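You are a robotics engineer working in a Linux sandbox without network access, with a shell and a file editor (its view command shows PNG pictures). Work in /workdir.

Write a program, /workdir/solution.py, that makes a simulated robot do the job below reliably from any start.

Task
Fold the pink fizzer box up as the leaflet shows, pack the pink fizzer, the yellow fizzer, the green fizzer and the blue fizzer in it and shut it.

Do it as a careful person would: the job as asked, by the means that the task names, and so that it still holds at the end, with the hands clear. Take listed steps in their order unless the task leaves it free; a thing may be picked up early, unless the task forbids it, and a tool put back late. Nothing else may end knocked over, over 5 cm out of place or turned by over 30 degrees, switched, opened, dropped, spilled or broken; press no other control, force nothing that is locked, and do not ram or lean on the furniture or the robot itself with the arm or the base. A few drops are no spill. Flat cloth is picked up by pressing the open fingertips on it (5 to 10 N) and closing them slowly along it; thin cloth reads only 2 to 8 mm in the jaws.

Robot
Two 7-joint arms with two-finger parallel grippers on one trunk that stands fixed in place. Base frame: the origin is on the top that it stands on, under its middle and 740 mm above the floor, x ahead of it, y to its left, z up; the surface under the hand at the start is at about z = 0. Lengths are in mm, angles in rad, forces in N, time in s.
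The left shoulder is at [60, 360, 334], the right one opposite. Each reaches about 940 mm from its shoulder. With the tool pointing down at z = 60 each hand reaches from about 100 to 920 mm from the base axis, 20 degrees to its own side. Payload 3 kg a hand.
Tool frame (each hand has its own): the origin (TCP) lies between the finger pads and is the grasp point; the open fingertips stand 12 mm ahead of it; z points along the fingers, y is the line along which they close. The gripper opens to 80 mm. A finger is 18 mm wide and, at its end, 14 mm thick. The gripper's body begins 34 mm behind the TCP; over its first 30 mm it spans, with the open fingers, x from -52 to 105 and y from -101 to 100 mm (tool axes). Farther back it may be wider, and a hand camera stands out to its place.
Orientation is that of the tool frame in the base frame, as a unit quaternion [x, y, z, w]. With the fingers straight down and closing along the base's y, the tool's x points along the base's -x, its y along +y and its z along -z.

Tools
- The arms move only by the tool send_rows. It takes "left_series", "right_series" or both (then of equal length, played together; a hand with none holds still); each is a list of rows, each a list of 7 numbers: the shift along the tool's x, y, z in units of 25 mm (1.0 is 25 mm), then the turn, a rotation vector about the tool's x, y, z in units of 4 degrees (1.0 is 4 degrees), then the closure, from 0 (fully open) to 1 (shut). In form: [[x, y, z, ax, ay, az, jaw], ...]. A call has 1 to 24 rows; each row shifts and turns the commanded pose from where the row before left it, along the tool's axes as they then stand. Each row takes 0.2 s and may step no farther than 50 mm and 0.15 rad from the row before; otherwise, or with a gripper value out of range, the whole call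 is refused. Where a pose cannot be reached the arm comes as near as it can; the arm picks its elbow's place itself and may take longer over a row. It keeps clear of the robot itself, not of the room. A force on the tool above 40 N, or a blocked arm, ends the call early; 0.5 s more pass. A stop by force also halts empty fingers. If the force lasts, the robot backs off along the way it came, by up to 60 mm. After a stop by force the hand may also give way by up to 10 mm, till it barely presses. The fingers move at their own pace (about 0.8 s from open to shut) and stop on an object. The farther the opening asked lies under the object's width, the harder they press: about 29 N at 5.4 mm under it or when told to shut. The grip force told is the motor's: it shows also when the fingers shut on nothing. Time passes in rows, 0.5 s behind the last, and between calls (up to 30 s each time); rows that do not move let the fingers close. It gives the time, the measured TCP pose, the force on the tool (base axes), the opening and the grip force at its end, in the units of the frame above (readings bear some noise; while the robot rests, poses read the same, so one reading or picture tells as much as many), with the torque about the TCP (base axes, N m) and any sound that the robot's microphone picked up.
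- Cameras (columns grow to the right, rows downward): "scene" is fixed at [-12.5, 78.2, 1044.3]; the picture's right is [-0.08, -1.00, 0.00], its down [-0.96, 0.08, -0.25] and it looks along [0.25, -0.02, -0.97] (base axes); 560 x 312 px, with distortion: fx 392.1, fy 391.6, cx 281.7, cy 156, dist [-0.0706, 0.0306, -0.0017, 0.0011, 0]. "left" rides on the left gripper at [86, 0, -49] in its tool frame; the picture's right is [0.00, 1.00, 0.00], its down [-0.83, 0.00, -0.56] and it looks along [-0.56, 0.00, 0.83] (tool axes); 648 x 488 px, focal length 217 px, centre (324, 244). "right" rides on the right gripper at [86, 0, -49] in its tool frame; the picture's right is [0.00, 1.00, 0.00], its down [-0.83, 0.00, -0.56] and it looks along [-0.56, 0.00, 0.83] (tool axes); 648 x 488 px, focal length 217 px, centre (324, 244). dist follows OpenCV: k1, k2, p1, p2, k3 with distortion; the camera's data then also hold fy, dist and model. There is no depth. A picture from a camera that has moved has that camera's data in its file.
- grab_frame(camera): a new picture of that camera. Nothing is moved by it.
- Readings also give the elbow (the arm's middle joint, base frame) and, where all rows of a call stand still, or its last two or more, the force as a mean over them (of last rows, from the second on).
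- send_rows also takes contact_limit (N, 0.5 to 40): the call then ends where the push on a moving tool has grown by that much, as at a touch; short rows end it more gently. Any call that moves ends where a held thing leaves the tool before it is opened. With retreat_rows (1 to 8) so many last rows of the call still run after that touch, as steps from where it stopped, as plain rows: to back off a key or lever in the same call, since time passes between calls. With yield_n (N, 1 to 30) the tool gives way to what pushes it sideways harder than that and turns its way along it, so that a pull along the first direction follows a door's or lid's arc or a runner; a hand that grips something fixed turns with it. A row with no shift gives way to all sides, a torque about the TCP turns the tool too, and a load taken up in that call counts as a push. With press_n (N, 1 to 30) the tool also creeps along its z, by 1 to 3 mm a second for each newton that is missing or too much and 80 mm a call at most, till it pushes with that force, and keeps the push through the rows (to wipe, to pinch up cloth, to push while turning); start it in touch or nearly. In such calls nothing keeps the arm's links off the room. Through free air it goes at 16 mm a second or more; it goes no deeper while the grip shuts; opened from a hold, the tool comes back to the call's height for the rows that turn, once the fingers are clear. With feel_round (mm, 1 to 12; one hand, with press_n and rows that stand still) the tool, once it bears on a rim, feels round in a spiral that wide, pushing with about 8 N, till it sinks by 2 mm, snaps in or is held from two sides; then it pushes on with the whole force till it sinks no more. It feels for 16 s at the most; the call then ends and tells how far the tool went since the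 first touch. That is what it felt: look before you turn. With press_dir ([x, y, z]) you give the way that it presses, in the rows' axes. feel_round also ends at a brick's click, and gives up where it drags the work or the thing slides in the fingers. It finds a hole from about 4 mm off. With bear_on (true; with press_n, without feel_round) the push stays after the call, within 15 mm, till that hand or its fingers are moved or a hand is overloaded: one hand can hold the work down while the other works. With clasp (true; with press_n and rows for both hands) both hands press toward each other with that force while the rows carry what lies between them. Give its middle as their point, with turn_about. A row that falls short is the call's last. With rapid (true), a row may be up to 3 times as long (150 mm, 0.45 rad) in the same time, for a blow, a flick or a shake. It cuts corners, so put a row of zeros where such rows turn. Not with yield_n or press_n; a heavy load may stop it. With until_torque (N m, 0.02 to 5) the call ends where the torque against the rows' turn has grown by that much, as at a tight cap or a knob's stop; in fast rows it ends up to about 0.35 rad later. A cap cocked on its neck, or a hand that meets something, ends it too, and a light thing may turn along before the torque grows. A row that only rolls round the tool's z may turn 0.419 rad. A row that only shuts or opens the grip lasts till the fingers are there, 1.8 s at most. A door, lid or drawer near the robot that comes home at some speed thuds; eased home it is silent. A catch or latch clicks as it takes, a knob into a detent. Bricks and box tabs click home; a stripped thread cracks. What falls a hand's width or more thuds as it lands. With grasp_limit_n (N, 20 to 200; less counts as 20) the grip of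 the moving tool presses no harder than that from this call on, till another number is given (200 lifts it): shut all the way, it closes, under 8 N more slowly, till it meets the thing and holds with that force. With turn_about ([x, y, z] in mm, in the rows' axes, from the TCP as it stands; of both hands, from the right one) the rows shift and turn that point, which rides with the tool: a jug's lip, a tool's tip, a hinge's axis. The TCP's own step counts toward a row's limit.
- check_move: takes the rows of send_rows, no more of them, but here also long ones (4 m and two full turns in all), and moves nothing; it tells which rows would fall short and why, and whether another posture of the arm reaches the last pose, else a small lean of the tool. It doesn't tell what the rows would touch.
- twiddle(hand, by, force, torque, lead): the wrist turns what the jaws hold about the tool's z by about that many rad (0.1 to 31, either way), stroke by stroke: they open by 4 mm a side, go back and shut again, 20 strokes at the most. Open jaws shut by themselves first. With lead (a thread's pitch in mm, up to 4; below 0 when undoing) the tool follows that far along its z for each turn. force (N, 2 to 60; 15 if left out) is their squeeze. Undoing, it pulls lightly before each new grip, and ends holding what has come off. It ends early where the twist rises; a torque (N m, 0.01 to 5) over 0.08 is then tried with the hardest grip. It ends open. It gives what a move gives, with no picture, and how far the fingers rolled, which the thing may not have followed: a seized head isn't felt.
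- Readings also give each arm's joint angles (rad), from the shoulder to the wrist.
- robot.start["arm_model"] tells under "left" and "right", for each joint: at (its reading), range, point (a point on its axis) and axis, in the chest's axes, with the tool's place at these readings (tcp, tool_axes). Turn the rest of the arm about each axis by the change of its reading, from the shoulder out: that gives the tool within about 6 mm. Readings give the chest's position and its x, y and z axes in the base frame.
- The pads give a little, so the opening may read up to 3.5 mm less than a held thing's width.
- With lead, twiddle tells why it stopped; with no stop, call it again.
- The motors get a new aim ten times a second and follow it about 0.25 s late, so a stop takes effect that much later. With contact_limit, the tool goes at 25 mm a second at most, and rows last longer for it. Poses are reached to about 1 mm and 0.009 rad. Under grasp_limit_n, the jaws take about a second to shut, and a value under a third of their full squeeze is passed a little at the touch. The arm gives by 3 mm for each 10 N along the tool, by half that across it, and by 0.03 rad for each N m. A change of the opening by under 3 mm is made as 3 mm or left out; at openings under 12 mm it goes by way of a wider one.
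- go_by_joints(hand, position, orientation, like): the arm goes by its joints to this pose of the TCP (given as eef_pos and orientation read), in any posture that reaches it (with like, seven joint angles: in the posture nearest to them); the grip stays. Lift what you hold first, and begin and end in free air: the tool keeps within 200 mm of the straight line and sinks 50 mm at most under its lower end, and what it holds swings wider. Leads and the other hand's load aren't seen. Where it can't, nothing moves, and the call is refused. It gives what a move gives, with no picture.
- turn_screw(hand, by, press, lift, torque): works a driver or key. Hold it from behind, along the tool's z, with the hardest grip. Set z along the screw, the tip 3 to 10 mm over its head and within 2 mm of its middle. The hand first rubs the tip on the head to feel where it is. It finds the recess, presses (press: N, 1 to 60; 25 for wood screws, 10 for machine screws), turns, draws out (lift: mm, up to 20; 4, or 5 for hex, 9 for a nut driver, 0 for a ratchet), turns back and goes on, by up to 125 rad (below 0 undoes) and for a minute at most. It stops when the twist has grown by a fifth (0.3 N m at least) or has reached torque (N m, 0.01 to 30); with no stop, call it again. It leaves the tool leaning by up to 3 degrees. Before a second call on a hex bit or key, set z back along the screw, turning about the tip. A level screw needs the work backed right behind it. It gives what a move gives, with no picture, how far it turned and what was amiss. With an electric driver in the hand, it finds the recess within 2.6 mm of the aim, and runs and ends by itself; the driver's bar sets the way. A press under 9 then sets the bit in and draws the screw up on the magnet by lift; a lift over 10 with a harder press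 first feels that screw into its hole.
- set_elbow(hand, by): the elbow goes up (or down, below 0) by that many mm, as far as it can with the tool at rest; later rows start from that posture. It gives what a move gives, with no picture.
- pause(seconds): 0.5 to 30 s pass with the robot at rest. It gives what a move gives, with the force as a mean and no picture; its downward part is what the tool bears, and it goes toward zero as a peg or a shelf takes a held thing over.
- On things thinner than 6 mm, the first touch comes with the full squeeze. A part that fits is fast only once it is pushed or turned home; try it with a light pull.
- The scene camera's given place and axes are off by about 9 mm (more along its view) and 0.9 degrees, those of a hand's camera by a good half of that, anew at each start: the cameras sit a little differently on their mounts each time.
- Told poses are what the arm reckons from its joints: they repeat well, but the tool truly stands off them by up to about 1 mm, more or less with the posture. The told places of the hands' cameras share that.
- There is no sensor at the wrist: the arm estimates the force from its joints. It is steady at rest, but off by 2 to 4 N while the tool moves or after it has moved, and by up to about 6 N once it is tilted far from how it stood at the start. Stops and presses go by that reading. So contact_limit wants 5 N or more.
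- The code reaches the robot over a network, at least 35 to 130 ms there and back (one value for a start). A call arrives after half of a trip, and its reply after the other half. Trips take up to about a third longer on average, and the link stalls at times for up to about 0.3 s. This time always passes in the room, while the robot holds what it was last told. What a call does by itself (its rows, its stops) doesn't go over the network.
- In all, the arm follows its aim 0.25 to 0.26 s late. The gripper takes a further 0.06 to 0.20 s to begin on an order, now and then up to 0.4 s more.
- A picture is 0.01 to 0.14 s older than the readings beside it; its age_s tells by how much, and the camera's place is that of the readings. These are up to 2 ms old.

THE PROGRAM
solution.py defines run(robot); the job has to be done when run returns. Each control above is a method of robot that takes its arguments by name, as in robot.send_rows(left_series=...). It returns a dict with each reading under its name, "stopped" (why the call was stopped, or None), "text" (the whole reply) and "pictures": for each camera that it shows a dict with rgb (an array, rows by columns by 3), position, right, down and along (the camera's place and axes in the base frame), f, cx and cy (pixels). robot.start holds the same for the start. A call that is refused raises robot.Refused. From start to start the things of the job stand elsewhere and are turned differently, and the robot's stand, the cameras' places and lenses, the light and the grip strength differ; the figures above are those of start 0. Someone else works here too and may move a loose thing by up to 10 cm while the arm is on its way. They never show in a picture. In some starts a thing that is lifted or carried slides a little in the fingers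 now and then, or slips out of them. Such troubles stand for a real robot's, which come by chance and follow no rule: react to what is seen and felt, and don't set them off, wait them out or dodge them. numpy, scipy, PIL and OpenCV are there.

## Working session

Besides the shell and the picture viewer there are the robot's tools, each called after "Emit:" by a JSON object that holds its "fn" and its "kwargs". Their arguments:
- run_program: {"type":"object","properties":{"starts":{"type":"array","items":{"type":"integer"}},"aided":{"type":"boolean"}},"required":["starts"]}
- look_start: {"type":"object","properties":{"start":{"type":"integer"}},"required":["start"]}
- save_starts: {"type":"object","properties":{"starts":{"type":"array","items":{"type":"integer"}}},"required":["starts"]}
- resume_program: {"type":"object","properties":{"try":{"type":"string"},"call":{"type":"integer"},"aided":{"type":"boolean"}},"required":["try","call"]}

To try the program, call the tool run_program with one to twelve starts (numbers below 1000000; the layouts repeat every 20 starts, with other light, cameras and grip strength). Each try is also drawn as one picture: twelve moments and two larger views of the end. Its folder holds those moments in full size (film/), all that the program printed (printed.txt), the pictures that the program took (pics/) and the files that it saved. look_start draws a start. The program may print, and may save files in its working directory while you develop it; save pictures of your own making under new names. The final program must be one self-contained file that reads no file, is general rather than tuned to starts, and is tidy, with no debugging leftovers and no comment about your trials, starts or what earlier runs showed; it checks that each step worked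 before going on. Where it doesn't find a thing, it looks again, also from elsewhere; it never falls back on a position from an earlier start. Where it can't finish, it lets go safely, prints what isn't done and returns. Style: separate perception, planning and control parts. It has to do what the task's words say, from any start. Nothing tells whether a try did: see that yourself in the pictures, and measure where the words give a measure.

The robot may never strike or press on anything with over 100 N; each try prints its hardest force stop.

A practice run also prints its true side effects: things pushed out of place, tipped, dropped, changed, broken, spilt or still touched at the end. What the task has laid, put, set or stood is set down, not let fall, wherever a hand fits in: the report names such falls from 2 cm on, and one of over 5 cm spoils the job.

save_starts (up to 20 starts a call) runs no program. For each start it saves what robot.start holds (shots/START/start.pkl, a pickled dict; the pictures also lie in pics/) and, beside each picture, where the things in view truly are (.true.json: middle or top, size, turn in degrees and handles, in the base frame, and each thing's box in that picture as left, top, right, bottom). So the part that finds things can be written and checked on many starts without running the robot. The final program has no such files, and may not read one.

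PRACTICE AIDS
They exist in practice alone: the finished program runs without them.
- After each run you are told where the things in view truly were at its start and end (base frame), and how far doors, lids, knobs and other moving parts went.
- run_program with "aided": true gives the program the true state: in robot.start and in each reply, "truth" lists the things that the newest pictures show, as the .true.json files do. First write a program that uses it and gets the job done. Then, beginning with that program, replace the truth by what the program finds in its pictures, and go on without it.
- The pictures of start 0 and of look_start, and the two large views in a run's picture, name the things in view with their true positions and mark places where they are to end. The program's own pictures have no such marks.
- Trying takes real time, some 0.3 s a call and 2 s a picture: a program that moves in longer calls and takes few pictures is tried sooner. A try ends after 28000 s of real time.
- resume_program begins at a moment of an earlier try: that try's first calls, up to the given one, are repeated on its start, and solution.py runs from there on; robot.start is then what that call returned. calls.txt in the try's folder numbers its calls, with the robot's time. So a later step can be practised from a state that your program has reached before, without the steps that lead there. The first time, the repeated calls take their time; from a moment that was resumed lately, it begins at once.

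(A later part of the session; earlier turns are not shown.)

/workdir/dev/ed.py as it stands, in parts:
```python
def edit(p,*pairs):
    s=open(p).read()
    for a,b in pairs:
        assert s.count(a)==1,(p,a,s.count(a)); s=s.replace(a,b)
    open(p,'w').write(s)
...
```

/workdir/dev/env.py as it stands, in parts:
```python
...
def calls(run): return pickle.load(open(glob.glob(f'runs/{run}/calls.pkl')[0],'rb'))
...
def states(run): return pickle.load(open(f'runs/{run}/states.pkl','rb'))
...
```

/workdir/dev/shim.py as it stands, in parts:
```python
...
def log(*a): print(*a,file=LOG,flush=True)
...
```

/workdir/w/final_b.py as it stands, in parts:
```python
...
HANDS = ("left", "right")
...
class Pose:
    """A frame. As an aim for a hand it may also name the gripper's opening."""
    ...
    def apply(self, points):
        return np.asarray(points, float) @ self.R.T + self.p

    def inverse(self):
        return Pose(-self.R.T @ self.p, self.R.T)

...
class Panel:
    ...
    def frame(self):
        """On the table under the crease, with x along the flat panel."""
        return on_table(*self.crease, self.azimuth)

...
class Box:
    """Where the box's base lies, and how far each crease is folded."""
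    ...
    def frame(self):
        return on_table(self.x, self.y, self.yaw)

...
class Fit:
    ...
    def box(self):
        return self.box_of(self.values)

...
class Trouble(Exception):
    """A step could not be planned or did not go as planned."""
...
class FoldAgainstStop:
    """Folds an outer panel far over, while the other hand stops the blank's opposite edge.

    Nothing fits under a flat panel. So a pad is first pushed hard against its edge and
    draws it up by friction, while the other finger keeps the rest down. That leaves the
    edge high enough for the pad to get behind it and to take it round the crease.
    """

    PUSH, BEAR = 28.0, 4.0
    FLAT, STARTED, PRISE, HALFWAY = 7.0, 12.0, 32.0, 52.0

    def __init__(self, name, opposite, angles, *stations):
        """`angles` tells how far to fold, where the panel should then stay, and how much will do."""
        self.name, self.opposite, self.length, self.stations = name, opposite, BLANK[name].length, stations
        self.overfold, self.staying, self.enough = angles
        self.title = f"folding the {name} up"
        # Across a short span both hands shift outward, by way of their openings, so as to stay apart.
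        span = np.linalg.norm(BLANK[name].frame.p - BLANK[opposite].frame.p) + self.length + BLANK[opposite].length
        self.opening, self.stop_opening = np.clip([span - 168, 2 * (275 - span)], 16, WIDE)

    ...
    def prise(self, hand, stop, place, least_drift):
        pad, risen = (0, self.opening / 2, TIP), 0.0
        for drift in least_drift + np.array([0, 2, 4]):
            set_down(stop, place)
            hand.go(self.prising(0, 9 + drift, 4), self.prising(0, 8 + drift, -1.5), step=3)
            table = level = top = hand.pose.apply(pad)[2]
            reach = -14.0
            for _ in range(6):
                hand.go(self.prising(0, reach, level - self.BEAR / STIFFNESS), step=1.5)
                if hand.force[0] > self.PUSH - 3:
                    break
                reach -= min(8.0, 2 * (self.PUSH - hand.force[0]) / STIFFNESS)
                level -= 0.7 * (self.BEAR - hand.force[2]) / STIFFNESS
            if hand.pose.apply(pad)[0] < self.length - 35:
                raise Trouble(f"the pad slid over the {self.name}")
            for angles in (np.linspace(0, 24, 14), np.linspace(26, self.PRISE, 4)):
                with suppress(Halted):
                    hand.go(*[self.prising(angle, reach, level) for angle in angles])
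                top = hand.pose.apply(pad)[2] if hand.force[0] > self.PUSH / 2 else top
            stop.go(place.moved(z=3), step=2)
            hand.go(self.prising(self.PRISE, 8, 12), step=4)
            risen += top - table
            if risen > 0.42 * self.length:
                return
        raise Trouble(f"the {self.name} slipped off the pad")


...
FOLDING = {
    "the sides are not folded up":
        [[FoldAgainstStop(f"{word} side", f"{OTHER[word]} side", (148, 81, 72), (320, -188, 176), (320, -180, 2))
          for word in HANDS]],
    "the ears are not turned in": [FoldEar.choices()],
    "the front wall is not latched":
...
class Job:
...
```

Emit:
{"fn": "run_program", "kwargs": {"starts": [161,162,145], "aided": true}}

```text
start 161: the program ran to its end; ended at 1133 s after 557 calls; force stops 0; side effects: none; picture: runs/121_start161/film.png
truly, at the start (base frame, mm): pink fizzer box middle [313.0, -117.0, 2.0], turned 25.0 degrees; pink fizzer middle [204.0, 296.0, 13.0], turned -60.0 degrees; yellow fizzer middle [242.0, 231.0, 13.0], turned -60.0 degrees; green fizzer middle [269.0, 335.0, 13.0], turned -60.0 degrees; blue fizzer middle [308.0, 269.0, 13.0], turned -60.0 degrees; fizzer box leaflet middle [572.0, 153.0, 133.0], turned -87.0 degrees; pink fizzer box right side middle [407.0, -73.0, 2.0], turned to 0.0 degrees (shut 90.0, open 0.0); pink fizzer box right lid wing middle [316.0, 94.0, 2.0], turned to 0.0 degrees (shut 90.0, open 0.0); pink fizzer box right front ear middle [448.0, -161.0, 2.0], turned to -0.0 degrees (shut 90.0, open 0.0); fizzer tray middle [256.0, 283.0, 6.0], turned -60.0 degrees; pink fizzer box back wall middle [272.0, -31.0, 2.0], turned to -0.0 degrees (shut 90.0, open 0.0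); pink fizzer box lid middle [233.0, 51.0, 2.0], turned to 0.0 degrees (shut 90.0, open 0.0)
truly, at the end (base frame, mm): pink fizzer box middle [364.0, -36.0, 2.0], turned -166.0 degrees; pink fizzer middle [204.0, 296.0, 13.0], turned -60.0 degrees; pink fizzer box inside top [364.0, -37.0, 3.0], turned -166.0 degrees; yellow fizzer middle [242.0, 231.0, 13.0], turned -60.0 degrees; green fizzer middle [269.0, 335.0, 13.0], turned -60.0 degrees; blue fizzer middle [308.0, 269.0, 13.0], turned -60.0 degrees; pink fizzer box wall top middle [347.0, 33.0, 45.0], turned to 87.6 degrees (shut 90.0, open 0.0); pink fizzer box right lid wing middle [334.0, -238.0, 18.0], turned to 88.9 degrees (shut 90.0, open 0.0); pink fizzer box front wall middle [346.0, 36.0, 23.0], turned to 89.3 degrees (shut 90.0, open 0.0); pink fizzer box inner wall middle [348.0, 30.0, 24.0], turned to 91.4 degrees (shut 90.0, open 0.0); pink fizzer box lid flap middle [426.0, -292.0, 16.0], turned to 58.7 degrees (shut 90.0, open 0.0); pink fizzer box left lid wing middle [484.0, -201.0, 18.0], turned to 89.4 degrees (shut 90.0, open 0.0); pink fizzer box lid middle [408.0, -217.0, 2.0], turned to 0.0 degrees (shut 90.0, open 0.0); pink fizzer box right back ear middle [325.0, -119.0, 23.0], turned to 87.1 degrees (shut 90.0, open 0.0); pink fizzer box left back ear middle [436.0, -91.0, 23.0], turned to 90.0 degrees (shut 90.0, open 0.0); pink fizzer box back wall middle [387.0, -129.0, 2.0], turned to -0.0 degrees (shut 90.0, open 0.0)
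truly, parts that move: pink fizzer box right side turns from 90 (shut) to 0 (open) degrees: 0 at the start, 0 to 141 on the way, 89.7 at the end; pink fizzer box right lid wing turns from 90 (shut) to 0 (open) degrees: 0 at the start, -0.9 to 149.8 on the way, 88.9 at the end; pink fizzer box right front ear turns from 90 (shut) to 0 (open) degrees: -0 at the start, -9.9 to 146.5 on the way, 89.5 at the end; pink fizzer box back wall turns from 90 (shut) to 0 (open) degrees: -0 at the start, -1 to 0.6 on the way, -0 at the end; pink fizzer box lid turns from 90 (shut) to 0 (open) degrees: 0 at the start, -0.1 to 0.1 on the way, 0 at the end; pink fizzer box inner wall turns from 90 (shut) to 0 (open) degrees: 0 at the start, 0 to 109.8 on the way, 91.4 at the end; pink fizzer box wall top turns from 90 (shut) to 0 (open) degrees: -0 at the start, -0.1 to 98.4 on the way, 87.6 at the end; pink fizzer box front wall turns from 90 (shut) to 0 (open) degrees: -0 at the start, -0.1 to 91 on the way, 89.3 at the end
While folding the right lid wing up: the right lid wing slipped off the pad
Stopped, because practice ends here. Not done: the fizzers are not all packed; the lid is not shut.

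start 162: the program ran to its end; ended at 1287 s after 641 calls; force stops 2, the hardest at 40 N; side effects: none; picture: runs/121_start162/film.png
truly, at the start (base frame, mm): pink fizzer box middle [314.0, -41.0, 2.0], turned -126.0 degrees; pink fizzer middle [286.0, 306.0, 13.0], turned 44.0 degrees; yellow fizzer middle [340.0, 359.0, 13.0], turned 44.0 degrees; green fizzer middle [233.0, 361.0, 13.0], turned 44.0 degrees; blue fizzer middle [288.0, 414.0, 13.0], turned 44.0 degrees; fizzer box leaflet middle [592.0, 205.0, 133.0], turned -92.0 degrees; pink fizzer box left back ear middle [451.0, -14.0, 2.0], turned to 0.0 degrees (shut 90.0, open 0.0); pink fizzer box left lid wing middle [521.0, -77.0, 2.0], turned to 0.0 degrees (shut 90.0, open 0.0); pink fizzer box left side middle [375.0, 42.0, 2.0], turned to 0.0 degrees (shut 90.0, open 0.0); pink fizzer box back wall middle [391.0, -97.0, 2.0], turned to -0.0 degrees (shut 90.0, open 0.0); pink fizzer box lid middle [464.0, -151.0, 2.0], turned to 0.0 degrees (shut 90.0, open 0.0); pink fizzer box left front ear middle [296.0, 100.0, 2.0], turned to -0.0 degrees (shut 90.0, open 0.0); pink fizzer box lid flap middle [534.0, -202.0, 2.0], turned to 0.0 degrees (shut 90.0, open 0.0)
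truly, at the end (base frame, mm): pink fizzer box middle [365.0, -51.0, 2.0], turned -168.0 degrees; pink fizzer middle [286.0, 306.0, 13.0], turned 44.0 degrees; pink fizzer box inside top [366.0, -53.0, 3.0], turned -168.0 degrees; yellow fizzer middle [340.0, 359.0, 13.0], turned 44.0 degrees; green fizzer middle [233.0, 361.0, 13.0], turned 44.0 degrees; blue fizzer middle [288.0, 414.0, 13.0], turned 44.0 degrees; pink fizzer box wall top middle [350.0, 19.0, 45.0], turned to 86.4 degrees (shut 90.0, open 0.0); pink fizzer box right lid wing middle [329.0, -252.0, 18.0], turned to 87.1 degrees (shut 90.0, open 0.0); pink fizzer box left lid wing middle [480.0, -220.0, 18.0], turned to 91.2 degrees (shut 90.0, open 0.0); pink fizzer box lid middle [404.0, -233.0, 2.0], turned to 0.0 degrees (shut 90.0, open 0.0); pink fizzer box lid flap middle [421.0, -308.0, 17.0], turned to 63.6 degrees (shut 90.0, open 0.0); pink fizzer box front wall middle [349.0, 22.0, 23.0], turned to 89.3 degrees (shut 90.0, open 0.0); pink fizzer box left back ear middle [437.0, -110.0, 23.0], turned to 85.4 degrees (shut 90.0, open 0.0); pink fizzer box right back ear middle [324.0, -132.0, 23.0], turned to 89.8 degrees (shut 90.0, open 0.0); pink fizzer box inner wall middle [351.0, 15.0, 24.0], turned to 92.6 degrees (shut 90.0, open 0.0); pink fizzer box back wall middle [385.0, -145.0, 2.0], turned to -0.0 degrees (shut 90.0, open 0.0)
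truly, parts that move: pink fizzer box left back ear turns from 90 (shut) to 0 (open) degrees: 0 at the start, -12.6 to 144.8 on the way, 85.4 at the end; pink fizzer box left lid wing turns from 90 (shut) to 0 (open) degrees: 0 at the start, 0 to 153.4 on the way, 91.2 at the end; pink fizzer box left side turns from 90 (shut) to 0 (open) degrees: 0 at the start, 0 to 142.1 on the way, 89.4 at the end; pink fizzer box back wall turns from 90 (shut) to 0 (open) degrees: -0 at the start, -1 to 0.7 on the way, -0 at the end; pink fizzer box lid turns from 90 (shut) to 0 (open) degrees: 0 at the start, -0.2 to 1.2 on the way, 0 at the end; pink fizzer box left front ear turns from 90 (shut) to 0 (open) degrees: -0 at the start, -12.3 to 145 on the way, 89.5 at the end; pink fizzer box lid flap turns from 90 (shut) to 0 (open) degrees: 0 at the start, 0 to 108.8 on the way, 63.6 at the end; pink fizzer box right lid wing turns from 90 (shut) to 0 (open) degrees: 0 at the start, -0.7 to 146.9 on the way, 87.1 at the end
While folding the right lid wing up: the pad slid over the right lid wing
While folding the right lid wing up: the right lid wing slipped off the pad
While folding the right lid wing up: the pad slid over the right lid wing
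Stopped, because practice ends here. Not done: the fizzers are not all packed; the lid is not shut.

start 145: the program ran to its end; ended at 990 s after 510 calls; force stops 0; side effects: none; picture: runs/121_start145/film.png
truly, at the start (base frame, mm): pink fizzer box middle [275.0, -85.0, 2.0], turned -117.0 degrees; pink fizzer middle [184.0, 283.0, 13.0], turned -51.0 degrees; pink fizzer box inside top [277.0, -86.0, 3.0], turned -117.0 degrees; yellow fizzer middle [233.0, 225.0, 13.0], turned -51.0 degrees; green fizzer middle [243.0, 332.0, 13.0], turned -51.0 degrees; blue fizzer middle [291.0, 273.0, 13.0], turned -51.0 degrees; fizzer box leaflet middle [570.0, 179.0, 133.0], turned -92.0 degrees; pink fizzer box left lid wing middle [486.0, -87.0, 2.0], turned to 0.0 degrees (shut 90.0, open 0.0); fizzer tray middle [238.0, 278.0, 6.0], turned -51.0 degrees; pink fizzer box left back ear middle [407.0, -36.0, 2.0], turned to 0.0 degrees (shut 90.0, open 0.0); pink fizzer box lid middle [441.0, -169.0, 2.0], turned to 0.0 degrees (shut 90.0, open 0.0); pink fizzer box lid flap middle [518.0, -208.0, 2.0], turned to 0.0 degrees (shut 90.0, open 0.0); pink fizzer box left side middle [322.0, 7.0, 2.0], turned to 0.0 degrees (shut 90.0, open 0.0); pink fizzer box back wall middle [361.0, -128.0, 2.0], turned to -0.0 degrees (shut 90.0, open 0.0); pink fizzer box right lid wing middle [401.0, -253.0, 2.0], turned to 0.0 degrees (shut 90.0, open 0.0); pink fizzer box left front ear middle [235.0, 51.0, 2.0], turned to -0.0 degrees (shut 90.0, open 0.0)
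truly, at the end (base frame, mm): pink fizzer box middle [363.0, -26.0, 2.0], turned -170.0 degrees; pink fizzer middle [184.0, 283.0, 13.0], turned -51.0 degrees; pink fizzer box inside top [364.0, -27.0, 3.0], turned -170.0 degrees; yellow fizzer middle [233.0, 225.0, 13.0], turned -51.0 degrees; green fizzer middle [243.0, 332.0, 13.0], turned -51.0 degrees; blue fizzer middle [291.0, 273.0, 13.0], turned -51.0 degrees; pink fizzer box wall top middle [351.0, 44.0, 45.0], turned to 85.6 degrees (shut 90.0, open 0.0); pink fizzer box front wall middle [350.0, 48.0, 23.0], turned to 89.3 degrees (shut 90.0, open 0.0); pink fizzer box inner wall middle [352.0, 41.0, 24.0], turned to 93.4 degrees (shut 90.0, open 0.0); pink fizzer box lid flap middle [409.0, -285.0, 17.0], turned to 62.5 degrees (shut 90.0, open 0.0); pink fizzer box left lid wing middle [471.0, -199.0, 18.0], turned to 95.3 degrees (shut 90.0, open 0.0); pink fizzer box right lid wing middle [321.0, -225.0, 18.0], turned to 91.7 degrees (shut 90.0, open 0.0); pink fizzer box lid middle [396.0, -209.0, 2.0], turned to 0.0 degrees (shut 90.0, open 0.0); pink fizzer box left back ear middle [432.0, -86.0, 23.0], turned to 89.2 degrees (shut 90.0, open 0.0); pink fizzer box right back ear middle [320.0, -106.0, 23.0], turned to 88.0 degrees (shut 90.0, open 0.0); pink fizzer box back wall middle [380.0, -120.0, 2.0], turned to -0.0 degrees (shut 90.0, open 0.0)
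truly, parts that move: pink fizzer box left lid wing turns from 90 (shut) to 0 (open) degrees: 0 at the start, 0 to 159.2 on the way, 95.3 at the end; pink fizzer box left back ear turns from 90 (shut) to 0 (open) degrees: 0 at the start, -9 to 151.3 on the way, 89.2 at the end; pink fizzer box lid turns from 90 (shut) to 0 (open) degrees: 0 at the start, 0 to 0.9 on the way, 0 at the end; pink fizzer box lid flap turns from 90 (shut) to 0 (open) degrees: 0 at the start, 0 to 107.2 on the way, 62.5 at the end; pink fizzer box left side turns from 90 (shut) to 0 (open) degrees: 0 at the start, -0.1 to 140.4 on the way, 89.5 at the end; pink fizzer box back wall turns from 90 (shut) to 0 (open) degrees: -0 at the start, -0.8 to 0.4 on the way, -0 at the end; pink fizzer box right lid wing turns from 90 (shut) to 0 (open) degrees: 0 at the start, 0 to 154.2 on the way, 91.7 at the end; pink fizzer box left front ear turns from 90 (shut) to 0 (open) degrees: -0 at the start, -8.7 to 145.1 on the way, 89.5 at the end
While folding the right lid wing up: left hand out of reach, approached as far as the arm can: row 3 (row 3: the arm would meet the robot's body; short by 6.0 mm and 0.0 rad)
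Stopped, because practice ends here. Not done: the fizzers are not all packed; the lid is not shut.
```

```bash
cd /workdir && for s in 161 162 145; do echo "#### $s"; awk '/^seen/{last=$0} /^==/{on=($0 ~ /lid wing/); if(on) print last} on&&!/stayed|^seen|slide/' runs/121_start$s/log.txt | cut -c1-135; done
```

```text
#### 161
seen n=360 0.99 (330,-7,169) fw=87 iw=91 | err [-0.5  0.5 -0.4]
== folding the left lid wing up  ra lc
   gap 52 l m0.77 room 45 r m0.33 room inf
  push -26 0.6 r[19.7 -1.   1.4] w60 F[26  0  3] box=318,-6,2/169/0
  up r[ 6.9 -0.2 15.3] w57 F[-1  0  0] box=324,-3,2/171/0
  up r[ 3.5 -0.4 19.5] w57 F[ 0  0 -1]
  prised
  push -26 0.1 r[19.9 -1.   1.5] w60 F[27  0  3] box=313,-2,2/171/0
  up r[15.3 -1.6 16.6] w60 F[23 -2  6] Lw=28
   resync left [-5.2  0.5  2.1] [-1.6  0.3  0.6] 0.2
  up r[ 6.  -0.9 22. ] w57 F[-4  0  0] Lw=14 box=316,0,2/172/0
   resync left [ 5.6 -0.2 -1.4] [-0.4  1.2  0.7] 0.3
  prised box=320,1,2/174/0
  fold r[15.3 -0.3 21.6] w41 F[8 0 3] l[96.8  0.4  1.2] w78 F[12 -3  8] Lw=48 box=312,4,2/173/0
seen n=395 0.99 (315,3,172) Lw=21 | err [-0.4 -0.1 -0.4]
== folding the right lid wing up  lc rc
   gap 36 l m0.86 room 76 r m0.52 room inf
  push -35 2.9 l[13.5  0.9  1.4] w60 F[26 -1  7] Lw=27 box=333,1,2/173/0
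  up l[-2.   0.3 16.8] w57 F[0 1 1] Lw=21 box=329,7,2/169/0
  up l[-3.4 -0.1 22. ] w57 F[ 2  2 -1]
  prised
  push -36 1.9 l[13.   2.4  1.5] w60 F[25  3  5] Lw=30 box=344,5,2/170/0
  up l[-2.3 -0.2 17.4] w57 F[0 2 0] Lw=21 box=337,9,2/168/0
  up l[-3.7  0.  20.8] w57 F[ 2  2 -2]
  prised
  push -35 1.5 l[14.7  2.1  1.4] w60 F[25  1  6] Lw=28 box=350,6,2/168/0
  up l[-1.1  0.5 17.3] w57 F[0 1 3] Lw=21 box=332,5,2/169/0
  up l[-2.8 -0.2 21.3] w57 F[1 1 1]
  prised
   TROUBLE the right lid wing slipped off the pad
   resync left [-2.7  0.9  1.6] [-0.5  0.7  0. ] 0.2
seen n=438 0.99 (332,5,169) | err [0.1 0.1 0. ]
== folding the right lid wing up  lc rc
   gap 50 l m0.80 room 87 r m0.53 room inf
  push -34 2.5 l[12.9  1.1  1.1] w60 F[27 -2  7] Lw=27 box=351,1,2/169/0
  up l[-1.1  0.3 17.3] w57 F[0 0 0] Lw=21 box=346,5,2/166/0
  up l[-3.3  0.4 22. ] w57 F[ 0  0 -1]
  prised
  push -34 2.4 l[13.6  2.3  1.6] w60 F[26  1  5] Lw=28 box=359,2,2/167/0
  up l[ 8.8  1.4 16.9] w60 F[21  2  4] Rw=28 Lw=30 box=361,2,2/167/0
  up l[-3.2 -0.6 21.8] w57 F[ 2  0 -1] Rw=8 Lw=21 box=355,7,2/163/0
  prised
  fold l[-23.6   1.3  13.3] w40 F[2 1 5] r[95.2 -0.3  3.3] w79 F[2 1 0] Rw=150 box=359,7,2/164/0
seen n=477 0.99 (355,7,163) Rw=91 | err [ 0.6 -0.2 -0. ]
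== folding the left lid wing up  rc+ la
   gap 75 l m0.66 room 41 r m0.42 room inf
  fold r[-23.3   0.4  13.3] w40 F[0 2 3] l[13.6  0.8  6.1] w60 F[3 0 1] Rw=111 Lw=151 box=350,10,2/164/0
#### 162
seen n=348 0.99 (359,-10,177) | err [ 0.8 -0.4  0.2]
== folding the left lid wing up  rc lc
   gap 13 l m0.93 room 45 r m0.39 room inf
  push -27 -1.2 r[18.9  0.6  1.9] w62 F[26 -3  1] box=346,-9,2/177/0
   HALT n=360 stopped in row 11 (right hand): the force on the tool passed its limit at 40 N (the readings are fro [ 1 -2  1] [ 2 -4  2
  up r[8.8 0.9 9.2] w57 F[ 2 -4  2] box=352,-6,2/179/0
   HALT n=361 stopped in row 2 (left hand): the arm was blocked (hand on something outside); the commanded pose is
  up r[ 3.9  0.2 17.7] w57 F[ 1 -1  0] box=350,-7,2/179/0
  prised box=351,-6,2/179/0
  push -28 -0.3 r[18.2  0.7  2.1] w62 F[26 -3  2] Lw=2 box=338,-6,2/179/0
   HALT n=370 stopped in row 13 (left hand): the arm was blocked (hand on something outside); the commanded pose i
  up r[ 4.8  0.3 14.6] w57 F[ 4 -3  0] Lw=6 box=338,-5,2/-180/0
   HALT n=372 stopped in row 4 (left hand): the arm was blocked (hand on something outside); the commanded pose is
   HALT n=373 stopped in row 1 (left hand): the arm was blocked (hand on something outside); the commanded pose is
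   HALT n=374 stopped in row 1 (left hand): the arm was blocked (hand on something outside); the commanded pose is
   HALT n=375 stopped in row 1 (left hand): the arm was blocked (hand on something outside); the commanded pose is
   HALT n=376 stopped in row 1 (left hand): the arm was blocked (hand on something outside); the commanded pose is
   HALT n=377 stopped in row 1 (left hand): the arm was blocked (hand on something outside); the commanded pose is
  up r[ 3.6  0.4 16.9] w57 F[ 3 -1  0]
   resync left [-11.2  -0.3  -1.6] [0.  0.4 2.8] 0.1
  prised
  push -26 -0.8 r[20.6 -0.2  1.9] w63 F[27 -3  2] box=329,-2,2/-177/0
   HALT n=385 stopped in row 14 (left hand): the arm was blocked (hand on something outside); the commanded pose i
  up r[10.7 -0.  17.7] w62 F[20 -4  6] Lw=35 box=323,-1,2/-177/0
   HALT n=387 stopped in row 3 (left hand): the arm was blocked (hand on something outside); the commanded pose is
  up r[ 6.6  0.1 19.8] w60 F[15 -1  2] Lw=39 box=319,-1,2/-177/0
   resync left [-18.7   0.8  -1. ] [-9.5  2.   2.4] 0.6
  prised Lw=19 box=327,-1,2/-177/0
  fold r[13.1  0.6 20.5] w42 F[10 -1 -1] l[91.3  0.5  3.2] w78 F[7 1 8] Rw=2 Lw=39 box=319,2,5/-175/2
seen n=401 0.99 (322,1,184) fw=87 wt=95 Lw=18 | err [ 0.7 -0.9  0.4]
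== folding the right lid wing up  la rc
   gap 76 l m0.60 room 62 r m0.62 room 97
  push -40 1.2 l[8.6 1.3 0.8] w62 F[26 -2  6] Rw=0 Lw=32 box=344,3,2/-175/0
   resync left [-4.9 -1.4 -1. ] [-9.  -0.5  0.5] 4.0
  up l[-2.9  1.  12.6] w58 F[9 0 0] Lw=19 box=335,8,2/-178/0
   resync left [-7.3 -1.6 -5.1] [-9.  -0.6  0.7] 4.5
   HALT n=416 left hand: row 1 (row 1: the arm would meet the other arm; short by 4.0 mm and 0.087 rad)
  up l[-2.9  1.  12.6] w58 F[9 0 1]
  prised
  push -62 1.8 l[-13.2  -0.2   2.8] w59 F[13 -3  7] box=337,6,2/-177/0
   TROUBLE the pad slid over the right lid wing
   resync left [5.8 1.5 1.6] [-0.4  0.6 -0.2] 1.6
seen n=433 0.99 (336,5,182) | err [ 0.4 -0.6  0.2]
== folding the right lid wing up  lc rc
   gap 68 l m0.96 room 73 r m0.64 room 95
  push -38 0.9 l[10.3  1.1  0.8] w62 F[27 -2  3] Lw=29 box=356,7,2/-177/0
  up l[-5.2  0.3 13.4] w57 F[ 0  0 -1] Lw=19 box=346,12,2/178/0
   resync left [-3.7 -0.7 -4.1] [ 0.2  0.5 -1.3] 2.4
  up l[-4.9  0.6 14.3] w57 F[ 0  0 -1]
  prised
  push -39 1.4 l[9.5 2.5 0.8] w62 F[26  4  6] Lw=28 box=366,14,2/-180/0
   HALT n=458 stopped in row 10 (right hand): the force on the tool passed its limit at 40 N (the readings are fro [-1 -1 -1] [ 3 -2  0
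  up l[-3.5  0.6  9. ] w57 F[ 1  1 -1] Lw=19 box=356,20,2/175/0
  up l[-7.  -0.5 17.7] w57 F[1 2 0]
   resync right [ 0.8 -0.3 -5.2] [ 3.2 -1.9 -0.5] 1.0
   resync left [-1.5  0.3 -2.6] [ 0.1 -0.1 -0.2] 2.1
  prised
  push -39 0.9 l[9.9 1.7 0.7] w62 F[27  1  5] Lw=31 box=376,23,2/178/0
  up l[-4.1 -0.5 14.1] w57 F[1 1 0] Lw=19 box=351,19,2/178/0
   resync left [-5.4  0.3 -4.4] [-1.4 -1.   0.4] 2.4
  up l[-4.1 -0.5 14.1] w57 F[1 1 0]
  prised
   TROUBLE the right lid wing slipped off the pad
seen n=479 0.99 (351,18,178) | err [ 0.1 -0.6  0.3]
== folding the right lid wing up  lc rc
   gap 60 l m0.89 room inf r m0.64 room 98
  push -38 1.7 l[9.6 1.2 1.2] w62 F[27 -2  6] Lw=31 box=371,18,2/179/0
   resync left [-2.4 -0.5 -2.6] [-0.5  0.7 -0.5] 4.3
  up l[-4.1  0.5 11.3] w57 F[ 1 -1  0] Lw=19 box=357,25,2/174/0
   resync left [-4.8 -0.4 -6.7] [-0.5  0.6 -0.4] 4.7
   HALT n=494 left hand: row 1 (row 1: the arm would meet the other arm; short by 5.0 mm and 0.087 rad)
  up l[-4.1  0.5 11.4] w57 F[ 1 -1  0]
  prised
  push -62 3.3 l[-15.1   0.5   3.2] w58 F[4 1 5] box=367,29,2/176/0
   TROUBLE the pad slid over the right lid wing
seen n=511 0.99 (366,28,175) | err [ 0.2 -1.2  0.4]
== folding the right lid wing up  lc rc
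   gap 65 l m0.83 room inf r m0.66 room inf
  push -36 1.2 l[10.6  1.2  0.8] w62 F[26 -1  6] Lw=30 box=385,28,2/176/0
  up l[-2.6  0.3 14.8] w57 F[ 0 -1  1] Lw=19 box=379,33,2/173/0
   resync left [-2.7 -0.4 -2.9] [-0.2  0.1 -0.3] 1.9
  up l[-3.6  0.6 16.2] w57 F[0 0 0]
  prised
  push -39 1.0 l[9.  1.8 0.7] w63 F[25  1  3] Lw=31 box=395,31,2/174/0
  up l[ 5.5  0.4 13.4] w63 F[23  1  2] Rw=23 Lw=33 box=397,32,2/174/0
   resync left [-14.8   0.4  -4.5] [-22.6   0.5   2.9] 1.6
  up l[ 5.2  0.6 14.4] w63 F[23  1  3] Rw=25
  prised Rw=8 Lw=19 box=388,37,2/170/0
  push -34 0.7 l[11.7  2.4  0.6] w63 F[25  4  5] Lw=26 box=403,36,2/171/0
  up l[ 5.2  2.4 18.2] w62 F[20  1  8] Rw=41 box=404,36,2/171/0
  up l[ 4.9  2.3 18.5] w61 F[20  1  8]
   resync left [-1.   0.7 -3.2] [-1.  -0.7 -0.9] 2.0
  prised Rw=21 Lw=20 box=392,38,2/170/0
  fold l[-23.4   1.6  13.8] w40 F[3 0 5] r[96.6  0.5  1.4] w78 F[ 7 -1  5] Rw=147 box=399,39,2/169/0
   resync right [-0.3  0.  -5. ] [ 1.7 -2.  -1.2] 0.1
seen n=578 0.99 (325,-9,178) | err [-0.3 -1.2 -0.4]
== folding the left lid wing up  ra+ la
   gap 40 l m0.67 room 32 r m0.35 room inf
  fold r[-23.7   1.1  13.2] w40 F[ 4 -2  4] l[14.   1.   5.4] w60 F[ 5 -1  4] Rw=108 Lw=153 box=321,-9,2/178/0
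#### 145
seen n=342 0.99 (274,-17,175) fw=87 | err [0.6 0.7 0.2]
== folding the right lid wing up  lc rc
   gap 49 l m0.90 room 39 r m0.34 room inf
  push -28 0.8 l[20.3  2.   0.7] w59 F[27 -2  5] box=285,-19,2/176/0
  up l[16.3  0.4 16.2] w60 F[24 -1  4] Rw=27 box=287,-19,2/175/0
  up l[ 0.7 -0.4 20.9] w57 F[-2  0  0] Rw=15 box=283,-17,2/174/0
  prised box=282,-16,2/173/0
  fold l[16.7  1.6 21.4] w41 F[8 1 0] r[95.2  0.3  1.5] w78 F[13  0  1] Rw=46 box=288,-16,2/174/0
seen n=385 0.99 (317,-2,178) RBe=90 | err [0.3 1.  0.3]
== folding the left lid wing up  rc lc
   gap 20 l m0.86 room 28 r m0.41 room inf
  push -34 0.2 r[12.  -1.4  1.6] w59 F[26 -1  7] Rw=27 box=297,-4,2/178/0
  up r[ 6.9 -1.6 16.7] w59 F[20 -3  4] Rw=29 Lw=27 box=296,-4,2/178/0
  up r[-1.6 -0.6 19.7] w57 F[ 7  0 -2] Rw=20 Lw=12 box=304,0,2/-179/0
  prised
  fold r[-22.8  -0.6  13.5] w40 F[ 4 -2  7] l[96.3  0.4  3.1] w79 F[4 0 0] Lw=143 box=299,1,2/-179/0
seen n=414 0.98 (303,1,180) Lw=88 | err [-0.2  0.4  0.7]
== folding the right lid wing up  la- ra
   gap 26 l m0.47 room 12 r m0.46 room inf
   resync left [-0.2 -0.5 20.7] [-1.6 -0.9  1.2] 0.1
   resync right [-0.1  0.5 16.4] [ 2.5 -2.6  0.8] 0.3
   HALT n=421 left hand: row 3 (row 3: the arm would meet the robot's body; short by 6.0 mm and 0.0 rad)
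   TROUBLE left hand out of reach, approached as far as the arm can: ro
seen n=429 0.98 (303,1,180) | err [-0.1  0.1  0.7]
== folding the right lid wing up  lc- ra
   gap 75 l m0.64 room 75 r m0.53 room inf
  fold l[-24.    0.9  13.2] w40 F[3 0 3] r[13.4  0.2  4.8] w60 F[6 0 2] Rw=154 Lw=99 box=308,1,2/-179/0
seen n=491 0.98 (366,-24,190) fl=62 Lw=85 | err [1.1 1.3 0.2]
== folding the left lid wing up  ra+ la
   gap 61 l m0.43 room 46 r m0.62 room 90
  fold r[-24.7   0.1  12.5] w39 F[1 0 3] l[11.8 -0.2  4.9] w60 F[2 0 0] fl=63 Lw=159 box=364,-26,2/-170/0
GIVE UP practice ends here
```

```bash
cd /workdir && cat runs/*/log.txt runs/*/printed.txt | grep -o "blocked ([^)]*)" | sort | uniq -c; grep -h "   ! " runs/*/log.txt | cut -c1-110 | sed 's/[0-9.]\+/N/g' | sort | uniq -c | sort -rn | head -20; grep -l -i "other arm\|each other\|bump" runs/116_start145/* ; grep -n -i "force\|stop" runs/116_start145/calls.txt runs/121_start162/calls.txt runs/120_start167/calls.txt | cut -c1-200; grep -n "lid wing" src/10_geometry.py
```

```text
      3 blocked (arm near the other arm)
     27 blocked (hand on something outside)
    573    ! head pan, tilt: [N, N]
     75    ! heard: click, click
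     21    ! right hand: row N (row N: joint N, N at its end (N is at the shoulder); short by N mm and N rad)
     20    ! left hand: row N (row N: the arm would meet the other arm; short by N mm and N rad)
     17    ! stopped in row N (right hand): the force on the tool passed its limit at N N (the readings are from afte
     17    ! left hand: row N (row N: the arm would meet the robot's body; short by N mm and N rad)
     11    ! stopped in row N (right hand): the force on the tool passed its limit at N N (the readings are from aft
     11    ! stopped in row N (right hand): the force on the tool passed its limit 
      4    ! right hand: row N (row N: the arm would meet the robot's body; short by N mm and N rad)
      3    ! stopped in row N (left hand): the force on the tool passed its limit at N N (the readings are from after
      3    ! right hand: row N (row N: the arm would meet the other arm; short by N mm and N rad)
      3    ! left hand out of reach, approached as far as the arm can: row N (row N: the arm would meet the other arm;
      2    ! stopped in row N (left hand): the force on the tool passed its limit a
      2    ! right hand out of reach, approached as far as the arm can: row N (row N: the arm would meet the other arm
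      2    ! right hand out of reach, approached as far as the arm can: row N (row N: the arm would mee
      2    ! right hand out of reach, approached as far as the arm can: row N (row 
      2    ! left hand out of reach, approached as far as the arm can: row N (row N: the arm would meet
      1    ! stopped in row N (right hand): the force on the tool passed its limit at N N (the reading
      1    ! right hand out of reach, approached as far as the arm can: row N (row N: the arm would meet the robot's b
      1    ! right hand out of reach, approached as far as the arm can: row N (row N: joint N, N, N at 
runs/116_start145/solution.py
293:            ("lid wing", "lid", (77, 198), outward,grep: runs/116_start145/film: Is a directory
grep: runs/116_start145/pics: Is a directory
```

```bash
cd /workdir && cat > dev/t.py <<'E'
from env import *
np.set_printoptions(precision=1,suppress=True)
run='121_start162'; ST=states(run)
for c in calls(run):
    n=c[-1]
    if n in (358,359,360,361,369,370,371,372,384,385,386,387,413,414,415,416,445,446,447,448,457,458,459,492,493,494):
        b=Box(*ST[max(k for k in ST if k<n)]['box']); F=b.frame.inverse()
        L,R=[F@Pose(*c[3][h]) for h in HANDS]
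        def ends(P,sgn):
            pts=P.apply([(0,y,z) for y in(-101,101) for z in (-34,-64,-95)]); pts=pts[np.argsort(pts[:,0]*sgn)[-3:]]; return pts[np.argsort(pts[:,2])]
        print(n,'L',L.p,'roll %.1f'%np.degrees(np.arcsin(-L.R[0,2])),'R',R.p,'roll %.1f'%np.degrees(np.arcsin(-R.R[0,2])),'gap',ends(L,-1)[:,0]-ends(R,1)[:,0],(F.R@c[4]['left']).round(),(F.R@c[4]['right']).round())
E
python3 dev/t.py
```

```text
358 L [175.6 198.5  13.1] roll -1.0 R [-70.5 197.4  14.7] roll -1.5 gap [44.4 44.7 45.1] [13. -1.  6.] [-22.   2.  -0.]
359 L [177.2 198.4  13.1] roll -1.1 R [-67.7 197.4  14.5] roll -1.3 gap [43.  43.1 43.2] [16. -1.  7.] [-26.   3.   1.]
360 L [173.2 198.   12.8] roll -0.8 R [-56.5 197.1  18.8] roll 4.7 gap [24.7 21.8 18.9] [-1.  2.  1.] [-2.  4.  2.]
361 L [173.5 197.9  13. ] roll -1.0 R [-55.7 197.7  19.4] roll 5.6 gap [23.8 20.3 16.8] [-0.  2.  1.] [-2.  1.  1.]
369 L [178.3 198.8  12.8] roll -0.9 R [-67.  197.5  14.7] roll -1.1 gap [43.5 43.6 43.8] [16. -3.  6.] [-26.   3.   2.]
370 L [178.8 198.7  12.9] roll -0.9 R [-61.8 197.5  21.6] roll 7.6 gap [34.5 30.1 25.5] [ 0. -0.  2.] [-1.  0. -1.]
371 L [179.5 198.8  13. ] roll -1.0 R [-51.8 197.8  22. ] roll 8.9 gap [24.7 19.6 14.2] [ 0. -0.  3.] [-4.  3.  0.]
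372 L [179.3 198.9  13. ] roll -0.9 R [-50.5 197.8  24. ] roll 9.7 gap [23.  17.5 11.8] [-0. -1.  3.] [-3.  1. -4.]
384 L [175.6 198.3  13. ] roll -1.1 R [-69.4 198.1  14.6] roll -1.4 gap [43.2 43.3 43.5] [16. -3.  7.] [-27.   3.   2.]
385 L [179.6 198.2  13.1] roll -1.2 R [-65.9 198.   25.5] roll 9.5 gap [38.6 33.  27.2] [ 7. -2.  2.] [-9.  2. -1.]
386 L [182.8 198.4  13. ] roll -1.3 R [-57.5 198.   24.6] roll 10.0 gap [33.2 27.3 21.2] [14. -3.  4.] [-20.   4.   6.]
387 L [185.5 198.4  13.3] roll -1.4 R [-59.4 198.5  25.5] roll 10.3 gap [37.7 31.6 25.3] [ 5. -2.  2.] [-9.  2.  0.]
413 L [ 59.7 199.7  13.5] roll 2.0 R [-178.7  198.6   19.5] roll 1.1 gap [37.1 37.6 38. ] [24. -2.  6.] [-20.   2.   6.]
414 L [ 57.5 199.6  13.7] roll 1.8 R [-179.2  198.6   20.3] roll 1.1 gap [35.2 35.6 35.9] [26. -2.  6.] [-22.   2.   8.]
415 L [ 44.6 199.   22. ] roll -5.2 R [-172.4  198.2   14.8] roll -0.4 gap [12.6 10.1  7.5] [ 9. -0.  0.] [-11.   0.  -1.]
416 L [ 44.6 199.   22. ] roll -5.2 R [-172.4  198.2   14.8] roll -0.4 gap [12.6 10.1  7.5] [ 9. -0.  1.] [-11.   0.  -1.]
445 L [ 60.9 199.3  13.7] roll 1.8 R [-177.9  198.3   19.1] roll 1.1 gap [37.3 37.7 38.1] [24. -3.  5.] [-20.   2.   6.]
446 L [ 59.2 199.3  13.6] roll 1.7 R [-178.1  198.3   19.8] roll 1.1 gap [35.8 36.1 36.5] [27. -2.  3.] [-21.   2.   6.]
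447 L [ 42.  198.3  21.7] roll -7.3 R [-170.3  197.8   13.8] roll 0.9 gap [ 6.4  2.1 -2.3] [-0. -0. -1.] [-3.  2. -2.]
448 L [ 42.3 198.6  22.6] roll -7.3 R [-170.3  197.8   13.8] roll 0.9 gap [ 6.6  2.3 -2.1] [-0. -0. -1.] [-3.  2. -2.]
457 L [ 58.5 200.8  13.7] roll 1.9 R [-179.2  197.    17.9] roll 1.2 gap [36.1 36.4 36.8] [26.  4.  6.] [-22.  -0.   8.]
458 L [ 44.3 198.3  19.1] roll -3.7 R [-171.2  198.3   12.6] roll 0.1 gap [11.4  9.4  7.4] [ 1.  1. -1.] [-3.  2. -0.]
459 L [ 40.1 197.6  25.8] roll -7.6 R [-171.5  198.3   12.7] roll 0.1 gap [ 6.   1.9 -2.2] [ 1.  2. -0.] [-3.  2. -0.]
492 L [ 58.4 199.4  13.9] roll 1.5 R [-178.7  197.9   20.9] roll 1.1 gap [35.4 35.6 35.7] [27. -2.  6.] [-21.   3.   7.]
493 L [ 43.4 198.6  20.8] roll -4.9 R [-170.7  197.7   14.2] roll 0.9 gap [9.1 6.  2.9] [ 1. -1. -0.] [-2.  2. -1.]
494 L [ 43.4 198.6  20.9] roll -4.9 R [-170.7  197.7   14.2] roll 0.9 gap [9.1 6.  2.9] [ 1. -1. -0.] [-2.  2. -1.]
```

```bash
cd /workdir && sed -n 286,300p src/10_geometry.py; python3 - <<'E'
exec(open('dev/ed.py').read())
edit(S,("(np.linspace(0, 24, 14), np.linspace(26, self.PRISE, 4)):","self.ANGLES:"),
("    FLAT, STARTED, PRISE, HALFWAY = 7.0, 12.0, 32.0, 52.0\n","    FLAT, STARTED, PRISE, HALFWAY = 7.0, 12.0, 32.0, 52.0\n    ANGLES = np.linspace(0, 24, 14), np.linspace(26, PRISE, 4)\n"))
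E
cat > dev/wx <<'E'
# usage: sh dev/wx <run> <n> "<python>" : resume with a variant, stop once both wings have been started
cat > dev/f3.py <<P
WINGS=FOLDING["the lid's wings and flap are not folded"][0][:2]
FA=FoldAgainstStop
$3
_att=Job.attempt; CNT=[0]
def attempt(j,s):
    CNT[0]+=s in WINGS
    if min(j.eyes.box.folds[w.name] for w in WINGS)>12 or CNT[0]>3: raise Trouble("practice ends")
    _att(j,s)
Job.attempt=attempt
P
sh dev/rs f3 $1 $2
E
cat > dev/wl <<'E'
d=$(ls -d runs/* | tail -1); echo $d; grep -v "stayed\|^seen\|slide\|gap\|head pan" $d/log.txt | cut -c1-110
E
sh dev/wx 121_start162 348 "FA.ANGLES=np.linspace(0,24,5),np.linspace(28,32,2)"
```

```text
        for name, parent, crease, azimuth, outline in (
            ("side", "base", (81.5, 0), outward,
             [(81.5, -71), (125, -71), (125, 71), (81.5, 71)]),
            ("front ear", side, (103, -70.7), -90,
             [(84, -128), (114, -128), (123, -109), (123, -70.7), (84, -70.7)]),
            ("back ear", side, (103, 70.7), 90,
             [(84, 70.7), (123, 70.7), (123, 102), (114, 121), (84, 121)]),
            ("lid wing", "lid", (77, 198), outward,
             [(77, 120), (96, 133), (112.5, 160), (112.5, 237), (77, 250)]),
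        ):
            panels[f"{word} {name}"] = Panel(parent, (sign * crease[0], crease[1]), azimuth,
                                             (np.array(outline, float) * (sign, 1))[::sign])
    return panels
```

Emit:
{"fn": "resume_program", "kwargs": {"try": "121_start162", "call": 348, "aided": true}}

```text
start 162: the program ran to its end; ended at 1027 s after 140 calls; force stops 0; side effects: none; picture: runs/122_start162/film.png
truly, at the start (base frame, mm): pink fizzer box middle [314.0, -41.0, 2.0], turned -126.0 degrees; pink fizzer middle [286.0, 306.0, 13.0], turned 44.0 degrees; yellow fizzer middle [340.0, 359.0, 13.0], turned 44.0 degrees; green fizzer middle [233.0, 361.0, 13.0], turned 44.0 degrees; blue fizzer middle [288.0, 414.0, 13.0], turned 44.0 degrees; fizzer box leaflet middle [592.0, 205.0, 133.0], turned -92.0 degrees; pink fizzer box left back ear middle [451.0, -14.0, 2.0], turned to 0.0 degrees (shut 90.0, open 0.0); pink fizzer box left lid wing middle [521.0, -77.0, 2.0], turned to 0.0 degrees (shut 90.0, open 0.0); pink fizzer box left side middle [375.0, 42.0, 2.0], turned to 0.0 degrees (shut 90.0, open 0.0); pink fizzer box back wall middle [391.0, -97.0, 2.0], turned to -0.0 degrees (shut 90.0, open 0.0); pink fizzer box lid middle [464.0, -151.0, 2.0], turned to 0.0 degrees (shut 90.0, open 0.0); pink fizzer box left front ear middle [296.0, 100.0, 2.0], turned to -0.0 degrees (shut 90.0, open 0.0); pink fizzer box lid flap middle [534.0, -202.0, 2.0], turned to 0.0 degrees (shut 90.0, open 0.0)
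truly, at the end (base frame, mm): pink fizzer box middle [335.0, 13.0, 2.0], turned 169.0 degrees; pink fizzer middle [286.0, 306.0, 13.0], turned 44.0 degrees; pink fizzer box inside top [334.0, 12.0, 3.0], turned 169.0 degrees; yellow fizzer middle [340.0, 359.0, 13.0], turned 44.0 degrees; green fizzer middle [233.0, 361.0, 13.0], turned 44.0 degrees; blue fizzer middle [288.0, 414.0, 13.0], turned 44.0 degrees; pink fizzer box wall top middle [348.0, 83.0, 45.0], turned to 86.4 degrees (shut 90.0, open 0.0); pink fizzer box front wall middle [349.0, 86.0, 23.0], turned to 89.3 degrees (shut 90.0, open 0.0); pink fizzer box inner wall middle [347.0, 79.0, 24.0], turned to 92.6 degrees (shut 90.0, open 0.0); pink fizzer box left lid wing middle [391.0, -190.0, 2.0], turned to 0.0 degrees (shut 90.0, open 0.0); pink fizzer box right side middle [255.0, 29.0, 23.0], turned to 89.4 degrees (shut 90.0, open 0.0); pink fizzer box left side middle [415.0, -2.0, 23.0], turned to 89.7 degrees (shut 90.0, open 0.0); pink fizzer box left back ear middle [378.0, -69.0, 23.0], turned to 85.4 degrees (shut 90.0, open 0.0); pink fizzer box lid middle [300.0, -170.0, 2.0], turned to 0.0 degrees (shut 90.0, open 0.0); pink fizzer box lid flap middle [284.0, -254.0, 2.0], turned to 0.2 degrees (shut 90.0, open 0.0); fizzer box leaflet middle [592.0, 205.0, 133.0], turned -92.0 degrees
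truly, parts that move: pink fizzer box left back ear turns from 90 (shut) to 0 (open) degrees: 0 at the start, -12.6 to 144.8 on the way, 85.4 at the end; pink fizzer box left lid wing turns from 90 (shut) to 0 (open) degrees: 0 at the start, -0.1 to 4.8 on the way, 0 at the end; pink fizzer box left side turns from 90 (shut) to 0 (open) degrees: 0 at the start, 0 to 142.1 on the way, 89.7 at the end; pink fizzer box back wall turns from 90 (shut) to 0 (open) degrees: -0 at the start, -1 to 0.5 on the way, -0 at the end; pink fizzer box lid turns from 90 (shut) to 0 (open) degrees: 0 at the start, -0.2 to 0.4 on the way, 0 at the end; pink fizzer box left front ear turns from 90 (shut) to 0 (open) degrees: -0 at the start, -12.3 to 145 on the way, 89.5 at the end; pink fizzer box lid flap turns from 90 (shut) to 0 (open) degrees: 0 at the start, 0 to 0.2 on the way, 0.2 at the end; pink fizzer box right lid wing turns from 90 (shut) to 0 (open) degrees: 0 at the start, 0 to 90.3 on the way, 51.8 at the end
Stopped, because practice ends. Not done: the lid's wings and flap are not folded; the fizzers are not all packed; the lid is not shut.
```

```bash
cd /workdir && sh dev/wl; sh dev/wx 121_start162 348 "for w in WINGS: w.opening=WIDE"
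```

```text
runs/122_start162
== folding the right lid wing up  lc rc
  push -33 1.0 l[16.2  1.9  1. ] w63 F[28 -1  5] fw=89 wt=86 iw=93 Rs=89 RFe=90 RBe=90 Ls=90 LFe=90 LBe=86 box
  up l[ 1.1  0.  13.5] w57 F[0 2 0] Rw=2 box=370,-8,2/176/0
   resync left [-3.7 -0.1 -4.2] [-0.4 -1.4 -1. ] 1.9
  up l[ 1.   0.2 14.7] w57 F[ 0  1 -1]
  prised box=369,-7,2/175/0
  push -33 1.7 l[16.1  2.9  1.4] w63 F[27  2  5] box=383,-9,2/176/0
  up l[13.3  2.1 14.9] w63 F[25  0  6] Rw=27 box=383,-8,2/175/0
   resync left [-16.1  -1.8  -5.1] [-24.9   1.6   6.2] 1.1
  up l[13.2  2.1 15. ] w63 F[25  0  6]
   resync left [3.2 1.7 2.4] [ 0.4 -2.1  1.2] 1.5
  prised Rw=15 Lw=2 box=372,-6,2/174/0
  push -35 1.4 l[16.2  3.   1.6] w63 F[26  0  7] box=384,-8,2/175/0
  up l[ 8.   3.  19.3] w61 F[18  2 12] Rw=52 box=383,-8,2/175/0
   resync left [-7.4 -0.5 -5.1] [-5.7  0.4  1.6] 1.9
  up l[ 2.7  0.7 14.1] w58 F[6 0 2] Rw=82 box=376,-7,2/174/0
   resync left [2.6 0.8 1.1] [-0.4  0.  -0.6] 0.5
  prised Rw=44 box=369,-7,2/175/0
  fold l[13.6  0.2 19.7] w41 F[ 1 -3  0] r[91.1 -0.1  1. ] w80 F[ 3 -2  4] Rw=46 box=369,-7,10/175/5
== dragging the box to where the arms have room [18.  0.  0.] la ra
  dragged l[-17.9 -25.6  16.1] w3 F[1 0 1] Rw=44 box=352,-6,2/175/0
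== folding the left lid wing up  rc la
  push -22 -0.5 r[23.1 -2.8  1.5] w62 F[28 -5  2] Rw=90 box=334,0,2/178/0
  up r[14.4 -0.4 14.3] w57 F[18 -2  2] Rw=51 Lw=0 box=369,-10,2/174/0
  up r[13.2 -1.  18. ] w57 F[21 -1 -1]
  prised box=371,-10,2/175/0
  fold r[-25.    0.4  12. ] w40 F[ 2 -2  1] l[11.6 -0.2  4.7] w60 F[ 1 -1  1]
== folding the left lid wing up  rc la
  push -21 0.0 r[23.1 -2.9  1.4] w62 F[26 -5  3] Rw=90 box=356,-6,2/177/0
  up r[15.1 -0.1 14.6] w57 F[16  0  1] Rw=52 box=369,-5,2/-180/0
  up r[13.4 -0.6 17.9] w57 F[19 -1 -1]
  prised box=370,-4,2/-178/0
  fold r[-25.2  -0.   12.3] w40 F[ 3 -2  2] l[11.7  0.7  4.4] w60 F[ 0 -2  1] box=369,-4,2/-179/0
== dragging the box to where the arms have room [ 36. -18. -12.] lc ra
  dragged l[39.7 -9.9 15.5] w3 F[-1  0  3] box=335,13,2/169/0
GIVE UP practice ends
```

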